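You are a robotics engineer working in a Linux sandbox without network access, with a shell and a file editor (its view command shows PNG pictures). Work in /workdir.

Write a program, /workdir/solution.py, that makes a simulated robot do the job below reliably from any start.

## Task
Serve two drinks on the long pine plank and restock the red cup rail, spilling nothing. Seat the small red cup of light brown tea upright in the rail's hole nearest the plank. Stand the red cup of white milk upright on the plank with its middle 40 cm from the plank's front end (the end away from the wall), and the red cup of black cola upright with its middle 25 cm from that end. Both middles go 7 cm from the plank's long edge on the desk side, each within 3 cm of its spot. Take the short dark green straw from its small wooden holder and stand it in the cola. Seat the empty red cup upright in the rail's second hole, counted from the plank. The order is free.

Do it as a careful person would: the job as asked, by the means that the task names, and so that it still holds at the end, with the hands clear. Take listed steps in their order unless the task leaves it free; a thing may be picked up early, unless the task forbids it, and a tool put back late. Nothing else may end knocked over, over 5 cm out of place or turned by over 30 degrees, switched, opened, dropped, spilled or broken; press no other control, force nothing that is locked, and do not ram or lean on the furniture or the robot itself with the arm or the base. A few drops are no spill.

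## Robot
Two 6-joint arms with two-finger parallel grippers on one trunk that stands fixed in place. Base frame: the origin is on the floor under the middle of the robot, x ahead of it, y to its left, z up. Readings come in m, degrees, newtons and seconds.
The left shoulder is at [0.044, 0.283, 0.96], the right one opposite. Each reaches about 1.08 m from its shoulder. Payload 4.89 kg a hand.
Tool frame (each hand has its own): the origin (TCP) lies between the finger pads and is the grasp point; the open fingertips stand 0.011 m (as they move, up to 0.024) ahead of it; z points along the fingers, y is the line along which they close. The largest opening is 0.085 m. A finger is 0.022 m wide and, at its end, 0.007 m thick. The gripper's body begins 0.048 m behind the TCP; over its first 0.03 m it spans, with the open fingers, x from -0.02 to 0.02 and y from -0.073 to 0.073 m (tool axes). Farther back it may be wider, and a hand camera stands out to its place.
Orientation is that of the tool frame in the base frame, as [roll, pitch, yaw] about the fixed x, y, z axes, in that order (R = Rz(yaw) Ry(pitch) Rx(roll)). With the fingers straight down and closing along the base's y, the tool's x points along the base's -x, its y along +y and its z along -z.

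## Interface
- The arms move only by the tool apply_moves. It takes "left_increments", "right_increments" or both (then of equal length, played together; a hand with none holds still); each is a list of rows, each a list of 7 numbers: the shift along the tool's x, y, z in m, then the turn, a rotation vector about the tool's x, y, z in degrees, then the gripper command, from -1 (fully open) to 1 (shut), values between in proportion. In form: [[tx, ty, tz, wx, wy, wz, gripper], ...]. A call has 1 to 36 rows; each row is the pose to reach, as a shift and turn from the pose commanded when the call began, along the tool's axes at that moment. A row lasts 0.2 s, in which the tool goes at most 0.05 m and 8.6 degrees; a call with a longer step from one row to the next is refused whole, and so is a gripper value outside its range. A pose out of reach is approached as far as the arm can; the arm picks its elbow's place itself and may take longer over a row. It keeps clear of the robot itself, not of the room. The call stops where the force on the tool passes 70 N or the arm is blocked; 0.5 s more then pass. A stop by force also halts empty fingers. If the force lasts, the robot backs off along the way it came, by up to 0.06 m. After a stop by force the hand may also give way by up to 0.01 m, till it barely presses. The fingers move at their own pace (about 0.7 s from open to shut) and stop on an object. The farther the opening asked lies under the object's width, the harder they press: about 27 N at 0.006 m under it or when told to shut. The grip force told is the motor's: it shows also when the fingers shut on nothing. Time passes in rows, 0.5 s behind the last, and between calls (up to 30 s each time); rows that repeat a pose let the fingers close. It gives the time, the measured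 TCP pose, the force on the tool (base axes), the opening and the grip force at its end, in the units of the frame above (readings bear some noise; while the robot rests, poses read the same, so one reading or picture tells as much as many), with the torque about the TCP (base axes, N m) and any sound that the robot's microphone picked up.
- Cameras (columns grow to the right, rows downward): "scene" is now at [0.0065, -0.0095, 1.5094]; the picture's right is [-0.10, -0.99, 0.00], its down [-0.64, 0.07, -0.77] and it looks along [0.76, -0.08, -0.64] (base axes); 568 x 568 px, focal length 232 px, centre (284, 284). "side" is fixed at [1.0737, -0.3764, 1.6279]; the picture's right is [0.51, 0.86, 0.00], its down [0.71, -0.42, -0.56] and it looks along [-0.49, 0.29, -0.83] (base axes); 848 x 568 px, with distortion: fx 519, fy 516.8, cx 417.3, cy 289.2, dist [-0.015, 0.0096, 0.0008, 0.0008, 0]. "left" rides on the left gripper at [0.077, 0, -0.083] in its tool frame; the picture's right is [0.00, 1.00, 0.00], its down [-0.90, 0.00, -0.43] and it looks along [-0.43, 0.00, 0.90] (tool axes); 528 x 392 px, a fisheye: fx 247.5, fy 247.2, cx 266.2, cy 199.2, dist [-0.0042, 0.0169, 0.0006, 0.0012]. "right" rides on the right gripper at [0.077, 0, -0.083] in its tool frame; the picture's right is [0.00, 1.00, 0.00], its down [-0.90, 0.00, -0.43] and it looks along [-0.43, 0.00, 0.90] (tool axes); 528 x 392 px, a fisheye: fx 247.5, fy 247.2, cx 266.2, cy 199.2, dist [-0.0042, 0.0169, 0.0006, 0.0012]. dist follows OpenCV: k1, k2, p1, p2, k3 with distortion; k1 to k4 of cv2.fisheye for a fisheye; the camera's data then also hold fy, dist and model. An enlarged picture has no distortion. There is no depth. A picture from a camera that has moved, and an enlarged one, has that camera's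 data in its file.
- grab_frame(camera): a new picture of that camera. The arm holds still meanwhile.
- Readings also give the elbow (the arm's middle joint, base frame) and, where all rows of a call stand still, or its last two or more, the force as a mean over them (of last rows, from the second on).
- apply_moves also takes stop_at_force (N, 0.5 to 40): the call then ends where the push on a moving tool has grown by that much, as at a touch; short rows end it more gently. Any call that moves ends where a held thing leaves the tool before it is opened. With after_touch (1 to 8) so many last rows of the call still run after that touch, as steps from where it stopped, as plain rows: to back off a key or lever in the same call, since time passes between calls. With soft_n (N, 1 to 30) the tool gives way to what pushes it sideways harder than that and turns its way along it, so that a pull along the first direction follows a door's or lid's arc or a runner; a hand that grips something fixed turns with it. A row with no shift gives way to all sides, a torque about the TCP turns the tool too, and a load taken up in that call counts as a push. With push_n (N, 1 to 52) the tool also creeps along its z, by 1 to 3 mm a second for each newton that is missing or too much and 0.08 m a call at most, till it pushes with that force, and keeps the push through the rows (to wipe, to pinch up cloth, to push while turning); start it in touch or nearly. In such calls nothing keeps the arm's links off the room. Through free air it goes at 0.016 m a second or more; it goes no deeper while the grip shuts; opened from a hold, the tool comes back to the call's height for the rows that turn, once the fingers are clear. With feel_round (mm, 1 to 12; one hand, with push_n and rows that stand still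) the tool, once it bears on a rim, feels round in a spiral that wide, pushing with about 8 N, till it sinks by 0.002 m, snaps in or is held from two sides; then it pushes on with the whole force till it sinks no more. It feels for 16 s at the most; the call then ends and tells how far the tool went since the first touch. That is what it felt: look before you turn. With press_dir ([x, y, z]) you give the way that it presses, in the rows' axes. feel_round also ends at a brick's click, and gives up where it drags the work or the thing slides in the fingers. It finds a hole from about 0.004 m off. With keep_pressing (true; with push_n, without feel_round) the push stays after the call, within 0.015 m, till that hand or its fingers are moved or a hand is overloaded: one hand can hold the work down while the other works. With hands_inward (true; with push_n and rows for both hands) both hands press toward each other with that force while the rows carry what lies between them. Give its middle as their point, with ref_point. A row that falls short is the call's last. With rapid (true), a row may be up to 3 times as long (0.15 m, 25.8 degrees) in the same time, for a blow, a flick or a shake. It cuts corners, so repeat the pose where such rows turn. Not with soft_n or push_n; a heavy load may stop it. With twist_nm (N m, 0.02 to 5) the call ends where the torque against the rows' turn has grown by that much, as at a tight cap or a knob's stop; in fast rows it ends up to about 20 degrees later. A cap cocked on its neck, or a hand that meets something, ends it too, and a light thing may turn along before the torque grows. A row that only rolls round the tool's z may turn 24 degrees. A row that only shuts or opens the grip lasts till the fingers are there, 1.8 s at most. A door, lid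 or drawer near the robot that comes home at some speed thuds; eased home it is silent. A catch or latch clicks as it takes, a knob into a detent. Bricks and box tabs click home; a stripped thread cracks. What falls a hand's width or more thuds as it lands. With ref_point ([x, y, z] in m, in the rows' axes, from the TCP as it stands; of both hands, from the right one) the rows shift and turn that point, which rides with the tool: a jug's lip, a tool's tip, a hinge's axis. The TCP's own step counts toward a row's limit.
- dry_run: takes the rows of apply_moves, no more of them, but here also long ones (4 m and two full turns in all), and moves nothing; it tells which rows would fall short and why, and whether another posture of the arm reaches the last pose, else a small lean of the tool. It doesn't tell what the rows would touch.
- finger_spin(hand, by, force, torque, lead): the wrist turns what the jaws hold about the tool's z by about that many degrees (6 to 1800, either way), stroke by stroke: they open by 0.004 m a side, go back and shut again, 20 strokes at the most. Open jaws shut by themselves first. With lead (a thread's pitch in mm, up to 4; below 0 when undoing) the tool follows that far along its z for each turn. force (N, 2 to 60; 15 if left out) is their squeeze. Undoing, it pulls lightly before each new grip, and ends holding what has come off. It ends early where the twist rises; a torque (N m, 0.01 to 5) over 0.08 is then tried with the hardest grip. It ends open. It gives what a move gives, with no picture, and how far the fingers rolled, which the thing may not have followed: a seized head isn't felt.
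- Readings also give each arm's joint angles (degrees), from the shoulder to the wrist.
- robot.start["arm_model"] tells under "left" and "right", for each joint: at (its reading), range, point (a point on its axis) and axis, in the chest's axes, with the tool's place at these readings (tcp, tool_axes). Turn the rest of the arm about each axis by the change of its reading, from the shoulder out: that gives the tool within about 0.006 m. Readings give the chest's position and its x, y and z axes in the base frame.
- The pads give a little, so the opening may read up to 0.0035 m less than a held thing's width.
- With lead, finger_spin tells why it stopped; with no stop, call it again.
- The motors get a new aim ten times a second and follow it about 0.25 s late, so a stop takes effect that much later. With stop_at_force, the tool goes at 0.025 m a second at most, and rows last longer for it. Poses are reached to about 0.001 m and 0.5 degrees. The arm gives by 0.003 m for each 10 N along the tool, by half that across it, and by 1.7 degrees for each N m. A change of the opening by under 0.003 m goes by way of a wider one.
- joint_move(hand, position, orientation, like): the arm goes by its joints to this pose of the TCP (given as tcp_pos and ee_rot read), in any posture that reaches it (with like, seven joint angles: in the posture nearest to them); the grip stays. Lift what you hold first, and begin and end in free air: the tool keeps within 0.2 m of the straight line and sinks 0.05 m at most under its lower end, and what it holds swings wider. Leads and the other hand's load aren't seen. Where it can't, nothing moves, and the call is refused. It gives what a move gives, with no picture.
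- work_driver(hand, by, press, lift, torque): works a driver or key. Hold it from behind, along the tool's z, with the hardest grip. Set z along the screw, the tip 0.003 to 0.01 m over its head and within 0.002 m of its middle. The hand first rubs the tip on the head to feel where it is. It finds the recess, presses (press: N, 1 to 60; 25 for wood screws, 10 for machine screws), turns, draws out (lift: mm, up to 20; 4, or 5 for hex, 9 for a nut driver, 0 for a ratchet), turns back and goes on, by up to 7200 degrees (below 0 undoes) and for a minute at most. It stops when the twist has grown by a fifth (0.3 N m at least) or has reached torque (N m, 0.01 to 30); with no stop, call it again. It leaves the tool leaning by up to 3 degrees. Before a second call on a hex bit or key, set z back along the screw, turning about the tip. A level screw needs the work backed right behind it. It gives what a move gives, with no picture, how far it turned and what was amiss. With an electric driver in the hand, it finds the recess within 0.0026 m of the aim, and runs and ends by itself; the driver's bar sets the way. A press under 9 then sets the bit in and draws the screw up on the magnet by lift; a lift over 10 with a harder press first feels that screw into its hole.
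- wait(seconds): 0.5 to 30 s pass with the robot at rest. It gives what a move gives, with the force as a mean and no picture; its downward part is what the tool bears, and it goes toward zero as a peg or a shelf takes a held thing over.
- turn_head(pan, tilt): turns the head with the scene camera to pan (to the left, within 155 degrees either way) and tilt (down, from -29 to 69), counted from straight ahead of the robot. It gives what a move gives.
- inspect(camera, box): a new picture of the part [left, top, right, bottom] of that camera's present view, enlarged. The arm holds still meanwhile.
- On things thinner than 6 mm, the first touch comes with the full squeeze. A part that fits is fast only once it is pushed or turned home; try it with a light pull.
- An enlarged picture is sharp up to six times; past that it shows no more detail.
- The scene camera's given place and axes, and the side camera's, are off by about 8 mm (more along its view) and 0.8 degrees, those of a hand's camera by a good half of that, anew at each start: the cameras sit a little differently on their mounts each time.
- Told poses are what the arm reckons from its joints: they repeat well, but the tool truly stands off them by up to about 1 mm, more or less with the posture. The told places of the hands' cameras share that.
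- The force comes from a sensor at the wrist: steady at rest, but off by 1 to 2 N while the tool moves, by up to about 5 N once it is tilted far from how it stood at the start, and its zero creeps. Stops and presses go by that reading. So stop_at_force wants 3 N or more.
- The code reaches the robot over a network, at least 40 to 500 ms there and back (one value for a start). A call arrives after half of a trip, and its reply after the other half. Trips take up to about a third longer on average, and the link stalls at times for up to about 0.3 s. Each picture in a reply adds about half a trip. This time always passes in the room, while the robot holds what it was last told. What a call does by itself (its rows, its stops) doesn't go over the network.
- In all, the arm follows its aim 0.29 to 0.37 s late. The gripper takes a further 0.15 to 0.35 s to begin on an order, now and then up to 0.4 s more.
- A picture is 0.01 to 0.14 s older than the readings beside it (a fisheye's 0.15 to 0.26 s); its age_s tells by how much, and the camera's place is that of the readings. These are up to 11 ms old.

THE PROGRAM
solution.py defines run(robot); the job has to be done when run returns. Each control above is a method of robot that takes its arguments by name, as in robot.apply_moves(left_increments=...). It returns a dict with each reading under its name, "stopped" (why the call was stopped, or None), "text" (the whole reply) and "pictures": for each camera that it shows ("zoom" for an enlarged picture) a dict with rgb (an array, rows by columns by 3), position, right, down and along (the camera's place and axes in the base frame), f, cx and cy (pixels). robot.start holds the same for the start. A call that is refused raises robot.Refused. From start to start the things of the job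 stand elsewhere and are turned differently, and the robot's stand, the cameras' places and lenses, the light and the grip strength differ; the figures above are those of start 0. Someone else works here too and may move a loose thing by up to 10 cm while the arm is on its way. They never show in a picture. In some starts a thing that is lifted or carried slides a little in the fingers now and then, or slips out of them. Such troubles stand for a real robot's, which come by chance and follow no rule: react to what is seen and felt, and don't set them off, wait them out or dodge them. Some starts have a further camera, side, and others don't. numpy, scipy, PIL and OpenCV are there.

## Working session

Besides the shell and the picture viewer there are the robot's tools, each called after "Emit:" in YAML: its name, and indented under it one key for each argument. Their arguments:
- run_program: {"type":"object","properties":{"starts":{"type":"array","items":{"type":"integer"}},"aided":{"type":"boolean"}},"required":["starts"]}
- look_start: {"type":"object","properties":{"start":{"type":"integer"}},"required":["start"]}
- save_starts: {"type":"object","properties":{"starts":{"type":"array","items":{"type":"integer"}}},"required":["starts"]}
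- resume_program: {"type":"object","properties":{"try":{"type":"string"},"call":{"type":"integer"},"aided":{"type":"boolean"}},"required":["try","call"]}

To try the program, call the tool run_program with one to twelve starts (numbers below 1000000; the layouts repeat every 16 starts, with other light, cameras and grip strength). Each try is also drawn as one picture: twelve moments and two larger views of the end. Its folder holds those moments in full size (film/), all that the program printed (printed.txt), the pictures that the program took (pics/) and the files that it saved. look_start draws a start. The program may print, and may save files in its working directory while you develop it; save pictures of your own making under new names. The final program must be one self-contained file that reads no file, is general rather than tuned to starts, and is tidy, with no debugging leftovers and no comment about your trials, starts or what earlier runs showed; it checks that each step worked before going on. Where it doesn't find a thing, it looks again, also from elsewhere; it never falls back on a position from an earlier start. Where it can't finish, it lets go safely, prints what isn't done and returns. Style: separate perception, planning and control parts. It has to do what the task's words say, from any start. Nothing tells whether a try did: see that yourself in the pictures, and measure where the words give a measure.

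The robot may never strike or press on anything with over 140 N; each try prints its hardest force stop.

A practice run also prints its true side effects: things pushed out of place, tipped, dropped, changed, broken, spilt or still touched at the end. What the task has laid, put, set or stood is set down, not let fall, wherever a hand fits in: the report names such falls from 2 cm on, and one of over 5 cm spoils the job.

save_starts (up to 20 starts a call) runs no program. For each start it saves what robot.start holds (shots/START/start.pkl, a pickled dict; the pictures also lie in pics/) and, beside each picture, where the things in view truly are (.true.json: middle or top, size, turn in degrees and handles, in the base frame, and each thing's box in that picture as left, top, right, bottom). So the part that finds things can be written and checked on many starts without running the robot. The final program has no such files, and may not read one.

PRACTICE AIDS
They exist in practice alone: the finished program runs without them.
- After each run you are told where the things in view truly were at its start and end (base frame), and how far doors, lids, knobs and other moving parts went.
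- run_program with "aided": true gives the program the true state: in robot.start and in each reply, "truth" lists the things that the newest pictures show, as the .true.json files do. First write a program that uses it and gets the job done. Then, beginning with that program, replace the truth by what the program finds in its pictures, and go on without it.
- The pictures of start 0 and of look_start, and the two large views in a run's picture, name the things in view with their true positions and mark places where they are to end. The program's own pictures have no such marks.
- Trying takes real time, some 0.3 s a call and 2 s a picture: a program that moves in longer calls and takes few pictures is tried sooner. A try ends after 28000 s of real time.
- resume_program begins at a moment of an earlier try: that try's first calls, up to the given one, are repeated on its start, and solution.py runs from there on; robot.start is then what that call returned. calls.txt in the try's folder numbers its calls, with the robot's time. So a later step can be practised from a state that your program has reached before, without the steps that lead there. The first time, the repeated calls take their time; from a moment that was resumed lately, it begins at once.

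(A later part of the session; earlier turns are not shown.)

```bash
cd /workdir && cat base.py && cat aided1.py && cat t1.py
```

```text
import numpy as np, cv2, pickle
from scipy.spatial.transform import Rotation as Rot

def down(yaw=0.0, pitch=0.0, roll=0.0):
    """fingers down; yaw about base z; pitch>0 leans fingers forward"""
    return Rot.from_euler('ZYX', [yaw, -pitch, roll], degrees=True) * Rot.from_euler('xyz', [180, 0, 180], degrees=True)
CAM=np.array([0.077,0,-0.083])
def g(w): return float(np.clip(1-2*w/0.085,-1,1))
class Arm:
    def __init__(s, robot, side, st):
        s.r, s.side, s.st, s.grip = robot, side, st, -1.0
        s.p,s.R=s.pos,s.rot
    @property
    def pos(s): return np.array(s.st['last'][s.side + '_tcp_pos'])
    @property
    def rot(s): return Rot.from_euler('xyz', s.st['last'][s.side + '_ee_rot'], degrees=True)
    @property
    def width(s): return s.st['last'][s.side+'_gripper_width']
    def go(s, p=None, R=None, width=None, v=0.045, w=8, hold=1, ease=True, tag='', **kw):
        p0, R0 = s.p, s.R
        p = p0 if p is None else np.array(p, float); R = R0 if R is None else R
        if width is not None: s.grip = g(width)
        d = R0.inv().apply(p - p0); rv = (R0.inv() * R).as_rotvec(degrees=True)
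        k=1.5 if ease else 1
        n = int(max(1, np.ceil(k*np.linalg.norm(d) / v), np.ceil(k*np.linalg.norm(rv) / w), np.ceil(np.sqrt(6*np.linalg.norm(d)/0.3)/0.2)))
        u=np.arange(1,n+1)/n
        if ease: u=u*u*(3-2*u)
        rows = [[*(d * t), *(rv * t), s.grip] for t in u]
        rows += [rows[-1]] * hold
        o = s.r.apply_moves(**{s.side + '_increments': [[float(x) for x in r] for r in rows]}, **kw)
        s.st['last'] = o
        s.p,s.R=p,R
        print(f"{o['t']:6.1f} {tag:10s} pos {s.pos} err {np.round((s.pos-p)*1000,1)} rot {np.round((s.rot*R.inv()).as_rotvec(degrees=True),1)} w {s.width} ff {o[s.side+'_finger_force']} F {o[s.side+'_contact_force']} stop {o['stopped']}",[ (k,o[k]) for k in o if not k.startswith(('left','right','chest','head')) and k not in('t','text','stopped','truth','pictures')] or '')
        if o['stopped'] or np.linalg.norm(s.pos-p)>0.004: s.p=s.pos; s.R=s.rot
        return o
import numpy as np, cv2, pickle
from scipy.spatial.transform import Rotation as Rot

def down(yaw=0.0, pitch=0.0, roll=0.0):
    """fingers down; yaw about base z; pitch>0 leans fingers forward"""
    return Rot.from_euler('ZYX', [yaw, -pitch, roll], degrees=True) * Rot.from_euler('xyz', [180, 0, 180], degrees=True)
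CAM=np.array([0.077,0,-0.083])
def g(w): return float(np.clip(1-2*w/0.085,-1,1))
class Arm:
    def __init__(s, robot, side, st):
        s.r, s.side, s.st, s.grip = robot, side, st, -1.0
        s.p,s.R=s.pos,s.rot
    @property
    def pos(s): return np.array(s.st['last'][s.side + '_tcp_pos'])
    @property
    def rot(s): return Rot.from_euler('xyz', s.st['last'][s.side + '_ee_rot'], degrees=True)
    @property
    def width(s): return s.st['last'][s.side+'_gripper_width']
    def go(s, p=None, R=None, width=None, v=0.045, w=8, hold=1, ease=True, tag='', **kw):
        p0, R0 = s.p, s.R
        p = p0 if p is None else np.array(p, float); R = R0 if R is None else R
        if width is not None: s.grip = g(width)
        d = R0.inv().apply(p - p0); rv = (R0.inv() * R).as_rotvec(degrees=True)
        k=1.5 if ease else 1
        n = int(max(1, np.ceil(k*np.linalg.norm(d) / v), np.ceil(k*np.linalg.norm(rv) / w), np.ceil(np.sqrt(6*np.linalg.norm(d)/0.3)/0.2)))
        u=np.arange(1,n+1)/n
        if ease: u=u*u*(3-2*u)
        rows = [[*(d * t), *(rv * t), s.grip] for t in u]
        rows += [rows[-1]] * hold
        o = s.r.apply_moves(**{s.side + '_increments': [[float(x) for x in r] for r in rows]}, **kw)
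        s.st['last'] = o
        s.p,s.R=p,R
        print(f"{o['t']:6.1f} {tag:10s} pos {s.pos} err {np.round((s.pos-p)*1000,1)} rot {np.round((s.rot*R.inv()).as_rotvec(degrees=True),1)} w {s.width} ff {o[s.side+'_finger_force']} F {o[s.side+'_contact_force']} stop {o['stopped']}",[ (k,o[k]) for k in o if not k.startswith(('left','right','chest','head')) and k not in('t','text','stopped','truth','pictures')] or '')
        if o['stopped'] or np.linalg.norm(s.pos-p)>0.004: s.p=s.pos; s.R=s.rot
        return o
def run(robot):
    st={'last':robot.start}
    L,R=Arm(robot,'left',st),Arm(robot,'right',st)
    log=[]
    def things():
        t=st['last']['truth']
        return t['things'] if isinstance(t,dict) else t
    def pic(tag,box=None,cam='right'):
        o=robot.inspect(camera=cam,box=box) if box else robot.grab_frame(camera=cam)
        p=list(o['pictures'].values())[0]
        log.append(dict(tag=tag,pic=p,truth=o['truth'],tcp=R.pos,rot=R.rot.as_matrix(),width=R.width))
        st['last']=dict(st['last'],truth=o['truth'])
    def near(p,name='cup'):
        c=[t for t in things() if t['name'].endswith(name)]
        return min(c,key=lambda t:np.linalg.norm(np.array(t['centre'])-p))
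    def show(p,name='cup'):
        try:
            t=near(p,name); print('      ->',t['name'],t['centre'],'tilt',t['tilt'],'rel',np.round(np.array(t['centre'])-R.pos,4))
        except ValueError: print('      -> none')
    T=things(); print(T)
    by=lambda n:[t for t in T if t['name']==n]
    h1=np.array(by('fourth cup rail hole')[0]['top']); h2=np.array(by('third cup rail hole')[0]['top']); pl=np.array(by('serving plank')[0]['top'])
    tea=np.array(by('blue-marked cup')[0]['centre']); milk=np.array(near(h2)['centre']); cola=np.array(near(h2+[0,.09,0])['centre']); emp=np.array(min(by('cup'),key=lambda t:t['centre'][2])['centre'])
    straw=np.array(by('short stirring straw')[0]['centre'])
    L.go([0.42,0.52,1.15],down())
    c=h2+[0,0.04,0.013]
    def view(cam,Rr,tag):
        R.go(np.array(cam)-Rr.apply(CAM),Rr,hold=2,tag=tag); pic(tag)
    view(c+[0.05,-0.05,0.33],down(0),'s0')
    view(c+[-0.08,0.0,0.25],down(0,15),'s1')
    view(c+[0.03,-0.06,0.25],down(80,0),'s2')
    view(c+[0.08,0.04,0.25],down(0,-25),'s3')
    view(c+[0.03,0.0,0.25],down(-80,0),'s4')
    view(pl+[-0.25,0,0.25],down(0,-10),'p0')
    view(pl+[-0.05,0,0.25],down(0,-20),'p1')
    Y=down(90)
    for name,src,dst in (('tea',tea,h1),('milk',milk,pl+[0.1,0,0]),('cola',cola,pl+[-0.05,0,0]),('empty',emp,h2)):
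        for attempt in range(3):
            print('==',name)
            R.go([*src[:2]+[0,0.03],0.93],Y,width=0.075,hold=2,tag='over'); pic(name+'_over'); show(src)
            src=np.array(near(src)['centre']); top=src[2]+0.0235
            R.go([*src[:2],top+0.035],Y,hold=2,tag='hover'); pic(name+'_hover'); show(src)
            if np.linalg.norm(np.array(near(src)['centre'])-src)>0.003: src=np.array(near(src)['centre']); continue
            R.go([*src[:2],top-0.002],Y,tag='down'); pic(name+'_down'); show(src)
            if np.linalg.norm(np.array(near(src)['centre'])-src)>0.003: R.go(R.p+[0,0,.06]); src=np.array(near(src)['centre']); continue
            R.go(width=0.043,hold=2,tag='close'); show(src)
            R.go([*src[:2],0.90],tag='lift',hold=2); pic(name+'_held'); show(R.pos)
            if R.st['last']['stopped']: src=np.array(near(R.pos)['centre']); R.go([*R.p[:2],0.93]); continue
            R.go([*dst[:2],0.90],v=0.03,tag='carry'); show(R.pos)
            if R.st['last']['stopped']: pic('lost'); src=np.array(near(R.pos)['centre']); continue
            R.go(dst+[0,0,0.045+0.02],tag='lower',hold=2); pic(name+'_low'); show(R.pos)
            R.go(dst+[0,0,0.045-0.005],v=0.002,ease=False,hold=0,stop_at_force=3,tag='touch'); show(R.pos)
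            R.go(width=0.07,hold=1,tag='open'); show(R.pos)
            R.go([*dst[:2],0.93],Y,tag='up',hold=2); pic(name+'_done'); show(dst)
            break
    print('== straw')
    for k,(yaw,pitch) in enumerate(((0,20),(90,20),(45,20))):
        Y=down(yaw,pitch)
        R.go(straw+[0,0,0.12]-Y.apply([0,0,0.02]),Y,width=0.085,hold=2,tag='sview'); pic('straw%d'%k); pic('strawz%d'%k,[166,40,366,240])
    s=np.array(near(straw,'straw')['centre']); tip=s+[0,0,0.035]
    gp=tip-[0,0,0.009]-Y.apply([0,0,0.014])
    R.go(gp+[0,0,0.04],Y,width=0.03,tag='hover',hold=2); pic('straw_hover')
    R.go(gp,Y,tag='down'); show(s,'straw')
    R.go(width=0.0,hold=2,tag='close'); show(s,'straw')
    R.go(gp+[0,0,0.13],tag='lift',hold=2); pic('straw_held'); show(s,'straw')
    dst=pl+[-0.05,0,0]; off=gp-(s-[0,0,0.035])
    R.go([*(dst+off)[:2],R.p[2]],tag='carry',hold=2); pic('straw_over'); show(s,'straw')
    R.go(dst+off+[0,0,0.004],tag='lower',hold=2); pic('straw_in'); show(s,'straw')
    R.go(width=0.02,hold=2,tag='open'); show(s,'straw')
    R.go(R.p+[0,0,0.08],tag='up',hold=2); pic('straw_done'); show(s,'straw')
    R.go(dst+[0.03,0,0.13],down(),width=0.085,hold=3); pic('straw_done2'); pic('straw_done2z',[166,60,366,260]); show(s,'straw')
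    pickle.dump(log,open('log.pkl','wb'))
import pickle,glob,sys,time,numpy as np
sys.path.insert(0,'src')
from p1 import *
np.set_printoptions(precision=1,suppress=True,linewidth=200)
for d in sorted(glob.glob('runs/004*')):
    L=pickle.load(open(d+'/log.pkl','rb')); log={e['tag']:e for e in L}
    rel=np.array([e['rot'].T@(e['pic']['position']-e['tcp']) for e in L[1:]])
    T=log['s0']['truth']; T=T['things'] if isinstance(T,dict) else T
    h1=np.array([t for t in T if t['name'].startswith('fourth')][0]['top'])
    cups=[np.array(t['centre'])+[0,0,.0235] for t in T if t['name'].endswith('cup')]
    marks=cups+[h1+[0,0,.013],h1+[-0.008,0.268,.013]]
    obs=[];views=[]; t0=time.time(); s=''
    for tag in 's0 s1 s2 s3 s4 p0 p1'.split():
        e=log[tag]; v=View(e['pic'],gripper=Gripper(e['tcp'],e['rot'],e['width'])); views.append(v)
        s+=' |'
        for kind,rs in (('c',find_rims(v,h1+[0.1,0.08,0.04],0.33,(0.78,0.875))),('h',find_holes(v,h1+[0,0.13,0.013],0.2))):
            for r in rs:
                k=np.argmin([np.linalg.norm(r.centre-m) for m in marks]); 
                ok=flat_distance(v.slide(r.centre,marks[k][2]),marks[k])<0.015
                s+=f" {kind}{k if ok else 'X'}:{r.support:.1f}/{r.score:.2f}"
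                if ok: obs.append((v,k,v.project(r.centre),np.linalg.norm(r.centre-v.eye)))
    print(d,'cam-tcp std',rel.std(0)*1000,f'{time.time()-t0:.1f}s'); print(s)
    for usef in (0,1):
        def res(x):
            for v in views: v.remount(x[:6])
            P=x[7:].reshape(-1,3)
            return np.concatenate([((v.project(P[k])-v.middle)*(1+x[6]*usef)+v.middle-px) for v,k,px,_ in obs]+[x[:3]/0.005*.4,x[3:6]/0.01*.4,[x[6]]])
        r=least_squares(res,np.r_[np.zeros(7),np.ravel(marks)],loss='soft_l1',f_scale=0.5)
        res(r.x);P=r.x[7:].reshape(-1,3)
        print('  mount',r.x[:3]*1000,np.degrees(r.x[3:6]).round(2).tolist(),f'f {r.x[6]:.4f} rms {r.fun.std():.2f}',*((P-marks)*1000))
    print('  radii',[round(np.mean([np.linalg.norm(P[k]-v.eye)/dd for v,k,px,dd in obs if k==j])*(RIM_CREST if j<4 else HOLE_RADIUS)*1000,2).item() for j in range(6)])
```

View /workdir/start0/pics/000_scene.png

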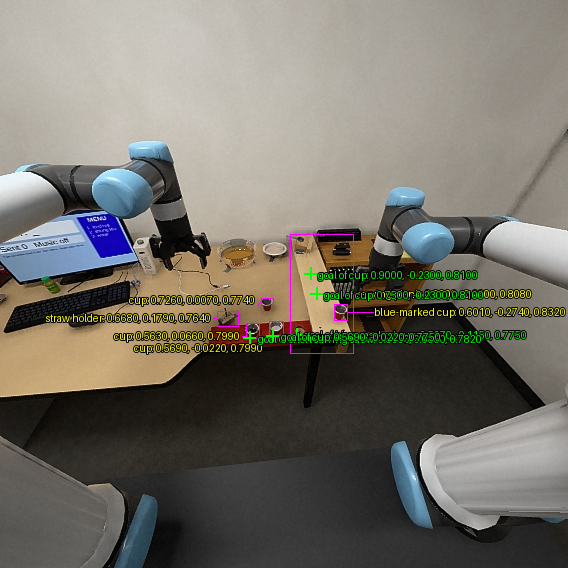

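```bash
cd /workdir && python3 showlog.py runs/004_start9 '^(s[0-4]|p[01]|straw0)$' 4 0.9 && cp v/a.png v/a1.png && python3 showlog.py runs/004_start5 '^(milk|empty)_' 5 0.7 && cp v/a.png v/a2.png && python3 showlog.py runs/004_start5 '^straw' 5 0.7 && cp v/a.png v/a3.png; cat showlog.py mont.py; cat dump.py; python3 dump.py | head -60
```

```text
import pickle,sys,cv2,re
from mont import mont
log=pickle.load(open(sys.argv[1]+'/log.pkl','rb'))
ims=[]
for i,e in enumerate(log):
    if 'pic' in e and re.fullmatch(sys.argv[2],e['tag']):
        im=cv2.cvtColor(e['pic']['rgb'],cv2.COLOR_RGB2BGR); cv2.putText(im,f"{i} {e['tag']}",(5,18),0,0.6,(0,255,0),2); ims.append(im)
mont(ims,int(sys.argv[3]),'v/a.png',float(sys.argv[4]) if len(sys.argv)>4 else 1)
import cv2,sys,numpy as np
def mont(ims,cols,out,scale=1.0):
    h=max(i.shape[0] for i in ims); w=max(i.shape[1] for i in ims)
    rows=(len(ims)+cols-1)//cols
    M=np.zeros((rows*h,cols*w,3),np.uint8)
    for k,i in enumerate(ims):
        if i.ndim==2: i=cv2.cvtColor(i,cv2.COLOR_GRAY2BGR)
        M[(k//cols)*h:(k//cols)*h+i.shape[0],(k%cols)*w:(k%cols)*w+i.shape[1]]=i
    if scale!=1: M=cv2.resize(M,None,fx=scale,fy=scale,interpolation=cv2.INTER_AREA if scale<1 else cv2.INTER_CUBIC)
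    cv2.imwrite(out,M)
if __name__=='__main__':
    mont([cv2.imread(f) for f in sys.argv[4:]],int(sys.argv[2]),sys.argv[1],float(sys.argv[3]))
import json,pickle,glob,sys
for s in map(int,sys.argv[1:]):
    st=pickle.load(open(f'shots/{s}/start.pkl','rb'))
    print('==',s,st['left_tcp_pos'],st['left_ee_rot'],st['right_tcp_pos'],st['right_ee_rot'],st['head pan, tilt'],st['chest position'],list(st['pictures']))
    seen={}
    for f in glob.glob(f'shots/{s}/pics/*.true.json'):
        for t in json.load(open(f))['things']:
            t.pop('box',None)
            seen[json.dumps(t)]=t
    for t in sorted(seen.values(),key=lambda t:t['name']):
        print('  ',t['name'],t.get('centre',t.get('top')),t.get('size'),t.get('yaw'),t.get('foot_top_z',''),{k:v for k,v in t.items() if k not in('name','centre','top','size','yaw','foot_top_z','tilt')} or '')Traceback (most recent call last):
  File "/workdir/showlog.py", line 8, in <module>
    mont(ims,int(sys.argv[3]),'v/a.png',float(sys.argv[4]) if len(sys.argv)>4 else 1)
    ~~~~^^^^^^^^^^^^^^^^^^^^^^^^^^^^^^^^^^^^^^^^^^^^^^^^^^^^^^^^^^^^^^^^^^^^^^^^^^^^^
  File "/workdir/mont.py", line 3, in mont
    h=max(i.shape[0] for i in ims); w=max(i.shape[1] for i in ims)
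ValueError: max() iterable argument is empty
```

View /workdir/v/a1.png

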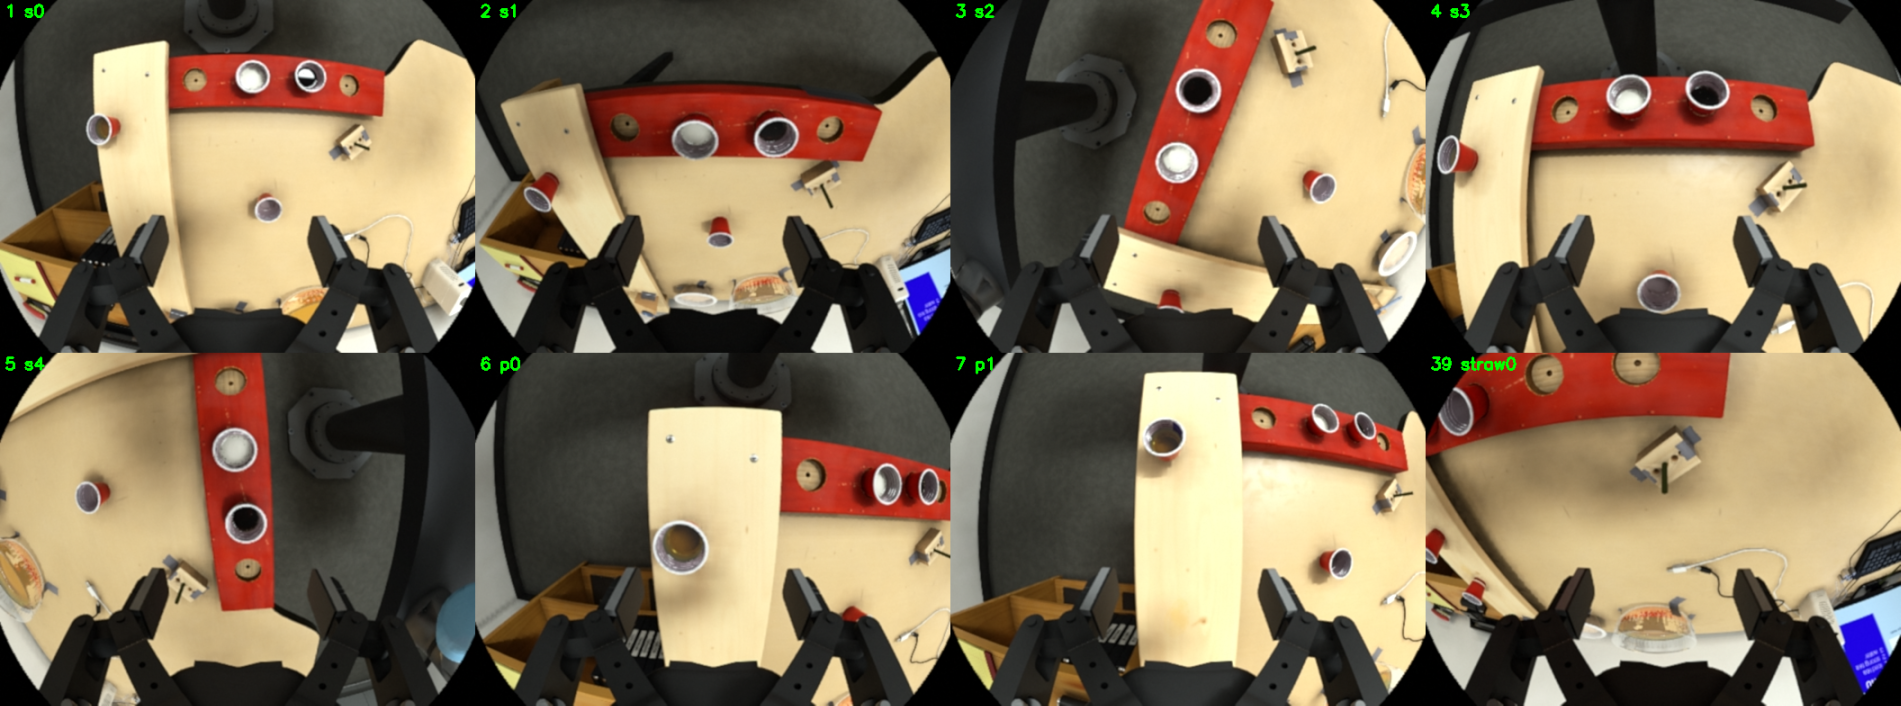

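View /workdir/v/a2.png

```text
The path /workdir/v/a2.png does not exist. Please provide a valid path.
```

View /workdir/v/a3.png

```text
The path /workdir/v/a3.png does not exist. Please provide a valid path.
```

```bash
cd /workdir && python3 showlog.py runs/004_start5 '(milk|empty)_.*' 5 0.7 && cp v/a.png v/a2.png && python3 showlog.py runs/004_start5 'straw.*' 5 0.7 && cp v/a.png v/a3.png; python3 dump.py 0 1 2 3 4 5 6 7 8 9 10 11 12 13 14 15 | grep -E '==|cup \[|straw' | cut -c1-170
```

```text
== 0 [0.5638, 0.2268, 1.118] [-180.0, 0.0, -179.9] [0.501, -0.3177, 1.0337] [180.0, 0.0, -180.0] [-5.8, 40.1] [-0.0, -0.0, 0.9598] ['scene', 'right', 'left', 'side']
   blue-marked cup [0.601, -0.274, 0.832] [0.049, 0.048, 0.047] -116.0 [0.808, 0.855] 
   cup [0.569, -0.022, 0.799] [0.049, 0.048, 0.047] 10.0 [0.775, 0.822] 
   cup [0.563, 0.066, 0.799] [0.049, 0.048, 0.047] -40.0 [0.775, 0.822] 
   cup [0.726, 0.007, 0.774] [0.049, 0.048, 0.047] 129.0 [0.75, 0.797] 
   short stirring straw [0.671, 0.175, 0.791] [0.006, 0.006, 0.07] -50.0 [0.756, 0.826] 
   straw holder [0.668, 0.179, 0.764] [0.057, 0.043, 0.027] -50.0 [0.75, 0.777] 
== 1 [0.65, 0.3276, 1.1166] [179.9, 0.1, -180.0] [0.6313, -0.3233, 1.0737] [-180.0, 0.0, 180.0] [9.9, 56.7] [0.0001, -0.0002, 0.9601] ['scene', 'right', 'left', 'side']
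   blue-marked cup [0.649, -0.148, 0.832] [0.049, 0.048, 0.047] 139.0 [0.808, 0.855] 
   cup [0.569, 0.028, 0.799] [0.049, 0.048, 0.047] 10.0 [0.775, 0.822] 
   cup [0.563, 0.116, 0.799] [0.049, 0.048, 0.047] -40.0 [0.775, 0.822] 
   cup [0.754, 0.077, 0.774] [0.049, 0.048, 0.047] -37.0 [0.75, 0.797] 
   short stirring straw [0.671, 0.225, 0.791] [0.006, 0.006, 0.07] -50.0 [0.756, 0.826] 
   straw holder [0.668, 0.229, 0.764] [0.057, 0.043, 0.027] -50.0 [0.75, 0.777] 
== 2 [0.5035, 0.2475, 1.0643] [180.0, 0.0, -180.0] [0.589, -0.2316, 1.0384] [-180.0, 0.0, 180.0] [-5.9, 49.6] [0.0001, -0.0, 0.9599] ['scene', 'right', 'left', 'side']
   blue-marked cup [0.637, -0.16, 0.832] [0.049, 0.048, 0.047] -73.0 [0.808, 0.855] 
   cup [0.569, 0.028, 0.799] [0.049, 0.048, 0.047] 10.0 [0.775, 0.822] 
   cup [0.563, 0.116, 0.799] [0.049, 0.048, 0.047] -40.0 [0.775, 0.822] 
   cup [0.748, 0.07, 0.774] [0.049, 0.048, 0.047] 147.0 [0.75, 0.797] 
   short stirring straw [0.671, 0.225, 0.791] [0.006, 0.006, 0.07] -50.0 [0.756, 0.826] 
   straw holder [0.668, 0.229, 0.764] [0.057, 0.043, 0.027] -50.0 [0.75, 0.777] 
== 3 [0.536, 0.1633, 1.0819] [-179.9, 0.1, 180.0] [0.6463, -0.2999, 1.0446] [180.0, 0.0, 179.9] [10.1, 45.8] [0.0002, -0.0, 0.96] ['scene', 'right', 'left', 'side']
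   blue-marked cup [0.543, -0.176, 0.832] [0.049, 0.048, 0.047] 10.0 [0.808, 0.855] 
   cup [0.469, 0.028, 0.799] [0.049, 0.048, 0.047] 10.0 [0.775, 0.822] 
   cup [0.463, 0.116, 0.799] [0.049, 0.048, 0.047] -40.0 [0.775, 0.822] 
   cup [0.643, 0.068, 0.774] [0.049, 0.048, 0.047] -80.0 [0.75, 0.797] 
   short stirring straw [0.571, 0.225, 0.791] [0.006, 0.006, 0.07] -50.0 [0.756, 0.826] 
   straw holder [0.568, 0.229, 0.764] [0.057, 0.043, 0.027] -50.0 [0.75, 0.777] 
== 4 [0.5249, 0.197, 1.136] [-180.0, -0.1, -180.0] [0.6114, -0.2843, 1.043] [-180.0, 0.0, -180.0] [-6.4, 38.3] [0.0001, -0.0, 0.96] ['scene', 'right', 'left', 'side']
   blue-marked cup [0.61, -0.164, 0.832] [0.049, 0.048, 0.047] -146.0 [0.808, 0.855] 
   cup [0.569, 0.028, 0.799] [0.049, 0.048, 0.047] 10.0 [0.775, 0.822] 
   cup [0.563, 0.116, 0.799] [0.049, 0.048, 0.047] -40.0 [0.775, 0.822] 
   cup [0.743, 0.069, 0.774] [0.049, 0.048, 0.047] -86.0 [0.75, 0.797] 
   short stirring straw [0.671, 0.225, 0.791] [0.006, 0.006, 0.07] -50.0 [0.756, 0.826] 
   straw holder [0.668, 0.229, 0.764] [0.057, 0.043, 0.027] -50.0 [0.75, 0.777] 
== 5 [0.6249, 0.2122, 1.1067] [-180.0, 0.0, -180.0] [0.6212, -0.3746, 1.0838] [-179.8, 0.1, -180.0] [-1.8, 41.8] [-0.0, 0.0001, 0.96] ['scene', 'right', 'left', 'side']
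   blue-marked cup [0.603, -0.192, 0.832] [0.049, 0.048, 0.047] 4.0 [0.808, 0.855] 
   cup [0.519, -0.022, 0.799] [0.049, 0.048, 0.047] 10.0 [0.775, 0.822] 
   cup [0.513, 0.066, 0.799] [0.049, 0.048, 0.047] -40.0 [0.775, 0.822] 
   cup [0.73, 0.02, 0.774] [0.049, 0.048, 0.047] -90.0 [0.75, 0.797] 
   short stirring straw [0.621, 0.175, 0.791] [0.006, 0.006, 0.07] -50.0 [0.756, 0.826] 
   straw holder [0.618, 0.179, 0.764] [0.057, 0.043, 0.027] -50.0 [0.75, 0.777] 
== 6 [0.5225, 0.2045, 1.1039] [-180.0, 0.1, -179.9] [0.4974, -0.2584, 1.0927] [180.0, 0.0, -180.0] [6.6, 45.1] [0.0001, 0.0001, 0.9601] ['scene', 'right', 'left', 'side']
   blue-marked cup [0.649, -0.205, 0.832] [0.049, 0.048, 0.047] -102.0 [0.808, 0.855] 
   cup [0.569, 0.028, 0.799] [0.049, 0.048, 0.047] 10.0 [0.775, 0.822] 
   cup [0.563, 0.116, 0.799] [0.049, 0.048, 0.047] -40.0 [0.775, 0.822] 
   cup [0.752, 0.087, 0.774] [0.049, 0.048, 0.047] 172.0 [0.75, 0.797] 
   short stirring straw [0.671, 0.225, 0.791] [0.006, 0.006, 0.07] -50.0 [0.756, 0.826] 
   straw holder [0.668, 0.229, 0.764] [0.057, 0.043, 0.027] -50.0 [0.75, 0.777] 
== 7 [0.5422, 0.1425, 1.1285] [180.0, 0.0, 179.9] [0.4866, -0.2777, 1.1413] [180.0, -0.1, 180.0] [-10.5, 45.3] [0.0, 0.0002, 0.9602] ['scene', 'right', 'left', 'side']
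   blue-marked cup [0.653, -0.19, 0.832] [0.049, 0.048, 0.047] -112.0 [0.808, 0.855] 
   cup [0.569, -0.022, 0.799] [0.049, 0.048, 0.047] 10.0 [0.775, 0.822] 
   cup [0.563, 0.066, 0.799] [0.049, 0.048, 0.047] -40.0 [0.775, 0.822] 
   cup [0.731, 0.019, 0.774] [0.049, 0.048, 0.047] -23.0 [0.75, 0.797] 
   short stirring straw [0.671, 0.175, 0.791] [0.006, 0.006, 0.07] -50.0 [0.756, 0.826] 
   straw holder [0.668, 0.179, 0.764] [0.057, 0.043, 0.027] -50.0 [0.75, 0.777] 
== 8 [0.5061, 0.2399, 1.0583] [180.0, -0.1, 179.9] [0.6417, -0.3307, 1.1172] [180.0, 0.0, 179.9] [-2.1, 43.1] [-0.0, -0.0001, 0.96] ['scene', 'right', 'left', 'side']
   blue-marked cup [0.633, -0.154, 0.832] [0.049, 0.048, 0.047] 148.0 [0.808, 0.855] 
   cup [0.569, 0.028, 0.799] [0.049, 0.048, 0.047] 10.0 [0.775, 0.822] 
   cup [0.563, 0.116, 0.799] [0.049, 0.048, 0.047] -40.0 [0.775, 0.822] 
   cup [0.72, 0.084, 0.774] [0.049, 0.048, 0.047] -58.0 [0.75, 0.797] 
   short stirring straw [0.671, 0.225, 0.791] [0.006, 0.006, 0.07] -50.0 [0.756, 0.826] 
   straw holder [0.668, 0.229, 0.764] [0.057, 0.043, 0.027] -50.0 [0.75, 0.777] 
== 9 [0.604, 0.2663, 1.0585] [180.0, 0.0, 180.0] [0.586, -0.1642, 1.0677] [179.9, 0.0, 180.0] [9.7, 41.4] [0.0002, 0.0001, 0.96] ['scene', 'right', 'left', 'side']
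   blue-marked cup [0.537, -0.159, 0.832] [0.049, 0.048, 0.047] -142.0 [0.808, 0.855] 
   cup [0.469, 0.078, 0.799] [0.049, 0.048, 0.047] 10.0 [0.775, 0.822] 
   cup [0.463, 0.166, 0.799] [0.049, 0.048, 0.047] -40.0 [0.775, 0.822] 
   cup [0.694, 0.112, 0.774] [0.049, 0.048, 0.047] -129.0 [0.75, 0.797] 
   short stirring straw [0.571, 0.275, 0.791] [0.006, 0.006, 0.07] -50.0 [0.756, 0.826] 
   straw holder [0.568, 0.279, 0.764] [0.057, 0.043, 0.027] -50.0 [0.75, 0.777] 
== 10 [0.503, 0.2495, 1.1001] [179.9, 0.0, 180.0] [0.6366, -0.2357, 1.0746] [180.0, -0.1, 179.9] [3.6, 52.3] [-0.0, 0.0001, 0.9599] ['scene', 'right', 'left', 'side']
   blue-marked cup [0.603, -0.131, 0.832] [0.049, 0.048, 0.047] 95.0 [0.808, 0.855] 
   cup [0.519, 0.028, 0.799] [0.049, 0.048, 0.047] 10.0 [0.775, 0.822] 
   cup [0.513, 0.116, 0.799] [0.049, 0.048, 0.047] -40.0 [0.775, 0.822] 
   cup [0.752, 0.062, 0.774] [0.049, 0.048, 0.047] 93.0 [0.75, 0.797] 
   short stirring straw [0.621, 0.225, 0.791] [0.006, 0.006, 0.07] -50.0 [0.756, 0.826] 
   straw holder [0.618, 0.229, 0.764] [0.057, 0.043, 0.027] -50.0 [0.75, 0.777] 
== 11 [0.5037, 0.2457, 1.0522] [-180.0, 0.0, -180.0] [0.526, -0.2839, 1.0757] [-180.0, 0.0, -180.0] [-0.7, 47.0] [0.0001, -0.0001, 0.9601] ['scene', 'right', 'left', 'sid
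   blue-marked cup [0.552, -0.151, 0.832] [0.049, 0.048, 0.047] 0.0 [0.808, 0.855] 
   cup [0.469, 0.028, 0.799] [0.049, 0.048, 0.047] 10.0 [0.775, 0.822] 
   cup [0.463, 0.116, 0.799] [0.049, 0.048, 0.047] -40.0 [0.775, 0.822] 
   cup [0.626, 0.055, 0.774] [0.049, 0.048, 0.047] 26.0 [0.75, 0.797] 
   short stirring straw [0.571, 0.225, 0.791] [0.006, 0.006, 0.07] -50.0 [0.756, 0.826] 
   straw holder [0.568, 0.229, 0.764] [0.057, 0.043, 0.027] -50.0 [0.75, 0.777] 
== 12 [0.5763, 0.2772, 1.0524] [180.0, 0.0, 180.0] [0.5296, -0.182, 1.0544] [179.9, 0.0, -179.9] [10.9, 45.9] [-0.0001, -0.0, 0.9602] ['scene', 'right', 'left', 'side']
   blue-marked cup [0.587, -0.209, 0.832] [0.049, 0.048, 0.047] -142.0 [0.808, 0.855] 
   cup [0.519, 0.028, 0.799] [0.049, 0.048, 0.047] 10.0 [0.775, 0.822] 
   cup [0.513, 0.116, 0.799] [0.049, 0.048, 0.047] -40.0 [0.775, 0.822] 
   cup [0.68, 0.082, 0.774] [0.049, 0.048, 0.047] 46.0 [0.75, 0.797] 
   short stirring straw [0.621, 0.225, 0.791] [0.006, 0.006, 0.07] -50.0 [0.756, 0.826] 
   straw holder [0.618, 0.229, 0.764] [0.057, 0.043, 0.027] -50.0 [0.75, 0.777] 
== 13 [0.5108, 0.2309, 1.1029] [180.0, 0.0, -180.0] [0.5236, -0.2007, 1.1195] [179.9, 0.1, 179.9] [3.7, 39.0] [0.0, 0.0002, 0.96] ['scene', 'right', 'left', 'side']
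   blue-marked cup [0.637, -0.209, 0.832] [0.049, 0.048, 0.047] -142.0 [0.808, 0.855] 
   cup [0.569, 0.028, 0.799] [0.049, 0.048, 0.047] 10.0 [0.775, 0.822] 
   cup [0.563, 0.116, 0.799] [0.049, 0.048, 0.047] -40.0 [0.775, 0.822] 
   cup [0.754, 0.083, 0.774] [0.049, 0.048, 0.047] -79.0 [0.75, 0.797] 
   short stirring straw [0.671, 0.225, 0.791] [0.006, 0.006, 0.07] -50.0 [0.756, 0.826] 
   straw holder [0.668, 0.229, 0.764] [0.057, 0.043, 0.027] -50.0 [0.75, 0.777] 
== 14 [0.5343, 0.1698, 1.0494] [-180.0, 0.0, -180.0] [0.6297, -0.22, 1.098] [-180.0, 0.0, 180.0] [2.3, 40.0] [-0.0001, -0.0, 0.9599] ['scene', 'right', 'left', 'side']
   blue-marked cup [0.581, -0.221, 0.832] [0.049, 0.048, 0.047] -115.0 [0.808, 0.855] 
   cup [0.519, 0.028, 0.799] [0.049, 0.048, 0.047] 10.0 [0.775, 0.822] 
   cup [0.513, 0.116, 0.799] [0.049, 0.048, 0.047] -40.0 [0.775, 0.822] 
   cup [0.716, 0.062, 0.774] [0.049, 0.048, 0.047] -23.0 [0.75, 0.797] 
   short stirring straw [0.621, 0.225, 0.791] [0.006, 0.006, 0.07] -50.0 [0.756, 0.826] 
   straw holder [0.618, 0.229, 0.764] [0.057, 0.043, 0.027] -50.0 [0.75, 0.777] 
== 15 [0.5205, 0.2079, 1.1312] [-180.0, 0.0, 180.0] [0.6101, -0.2189, 1.0921] [-180.0, 0.0, 180.0] [5.0, 51.8] [0.0001, -0.0002, 0.96] ['scene', 'right', 'left', 'side']
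   blue-marked cup [0.542, -0.143, 0.832] [0.049, 0.048, 0.047] 74.0 [0.808, 0.855] 
   cup [0.469, 0.028, 0.799] [0.049, 0.048, 0.047] 10.0 [0.775, 0.822] 
   cup [0.463, 0.116, 0.799] [0.049, 0.048, 0.047] -40.0 [0.775, 0.822] 
   cup [0.68, 0.07, 0.774] [0.049, 0.048, 0.047] -90.0 [0.75, 0.797] 
   short stirring straw [0.571, 0.225, 0.791] [0.006, 0.006, 0.07] -50.0 [0.756, 0.826] 
   straw holder [0.568, 0.229, 0.764] [0.057, 0.043, 0.027] -50.0 [0.75, 0.777] 
```

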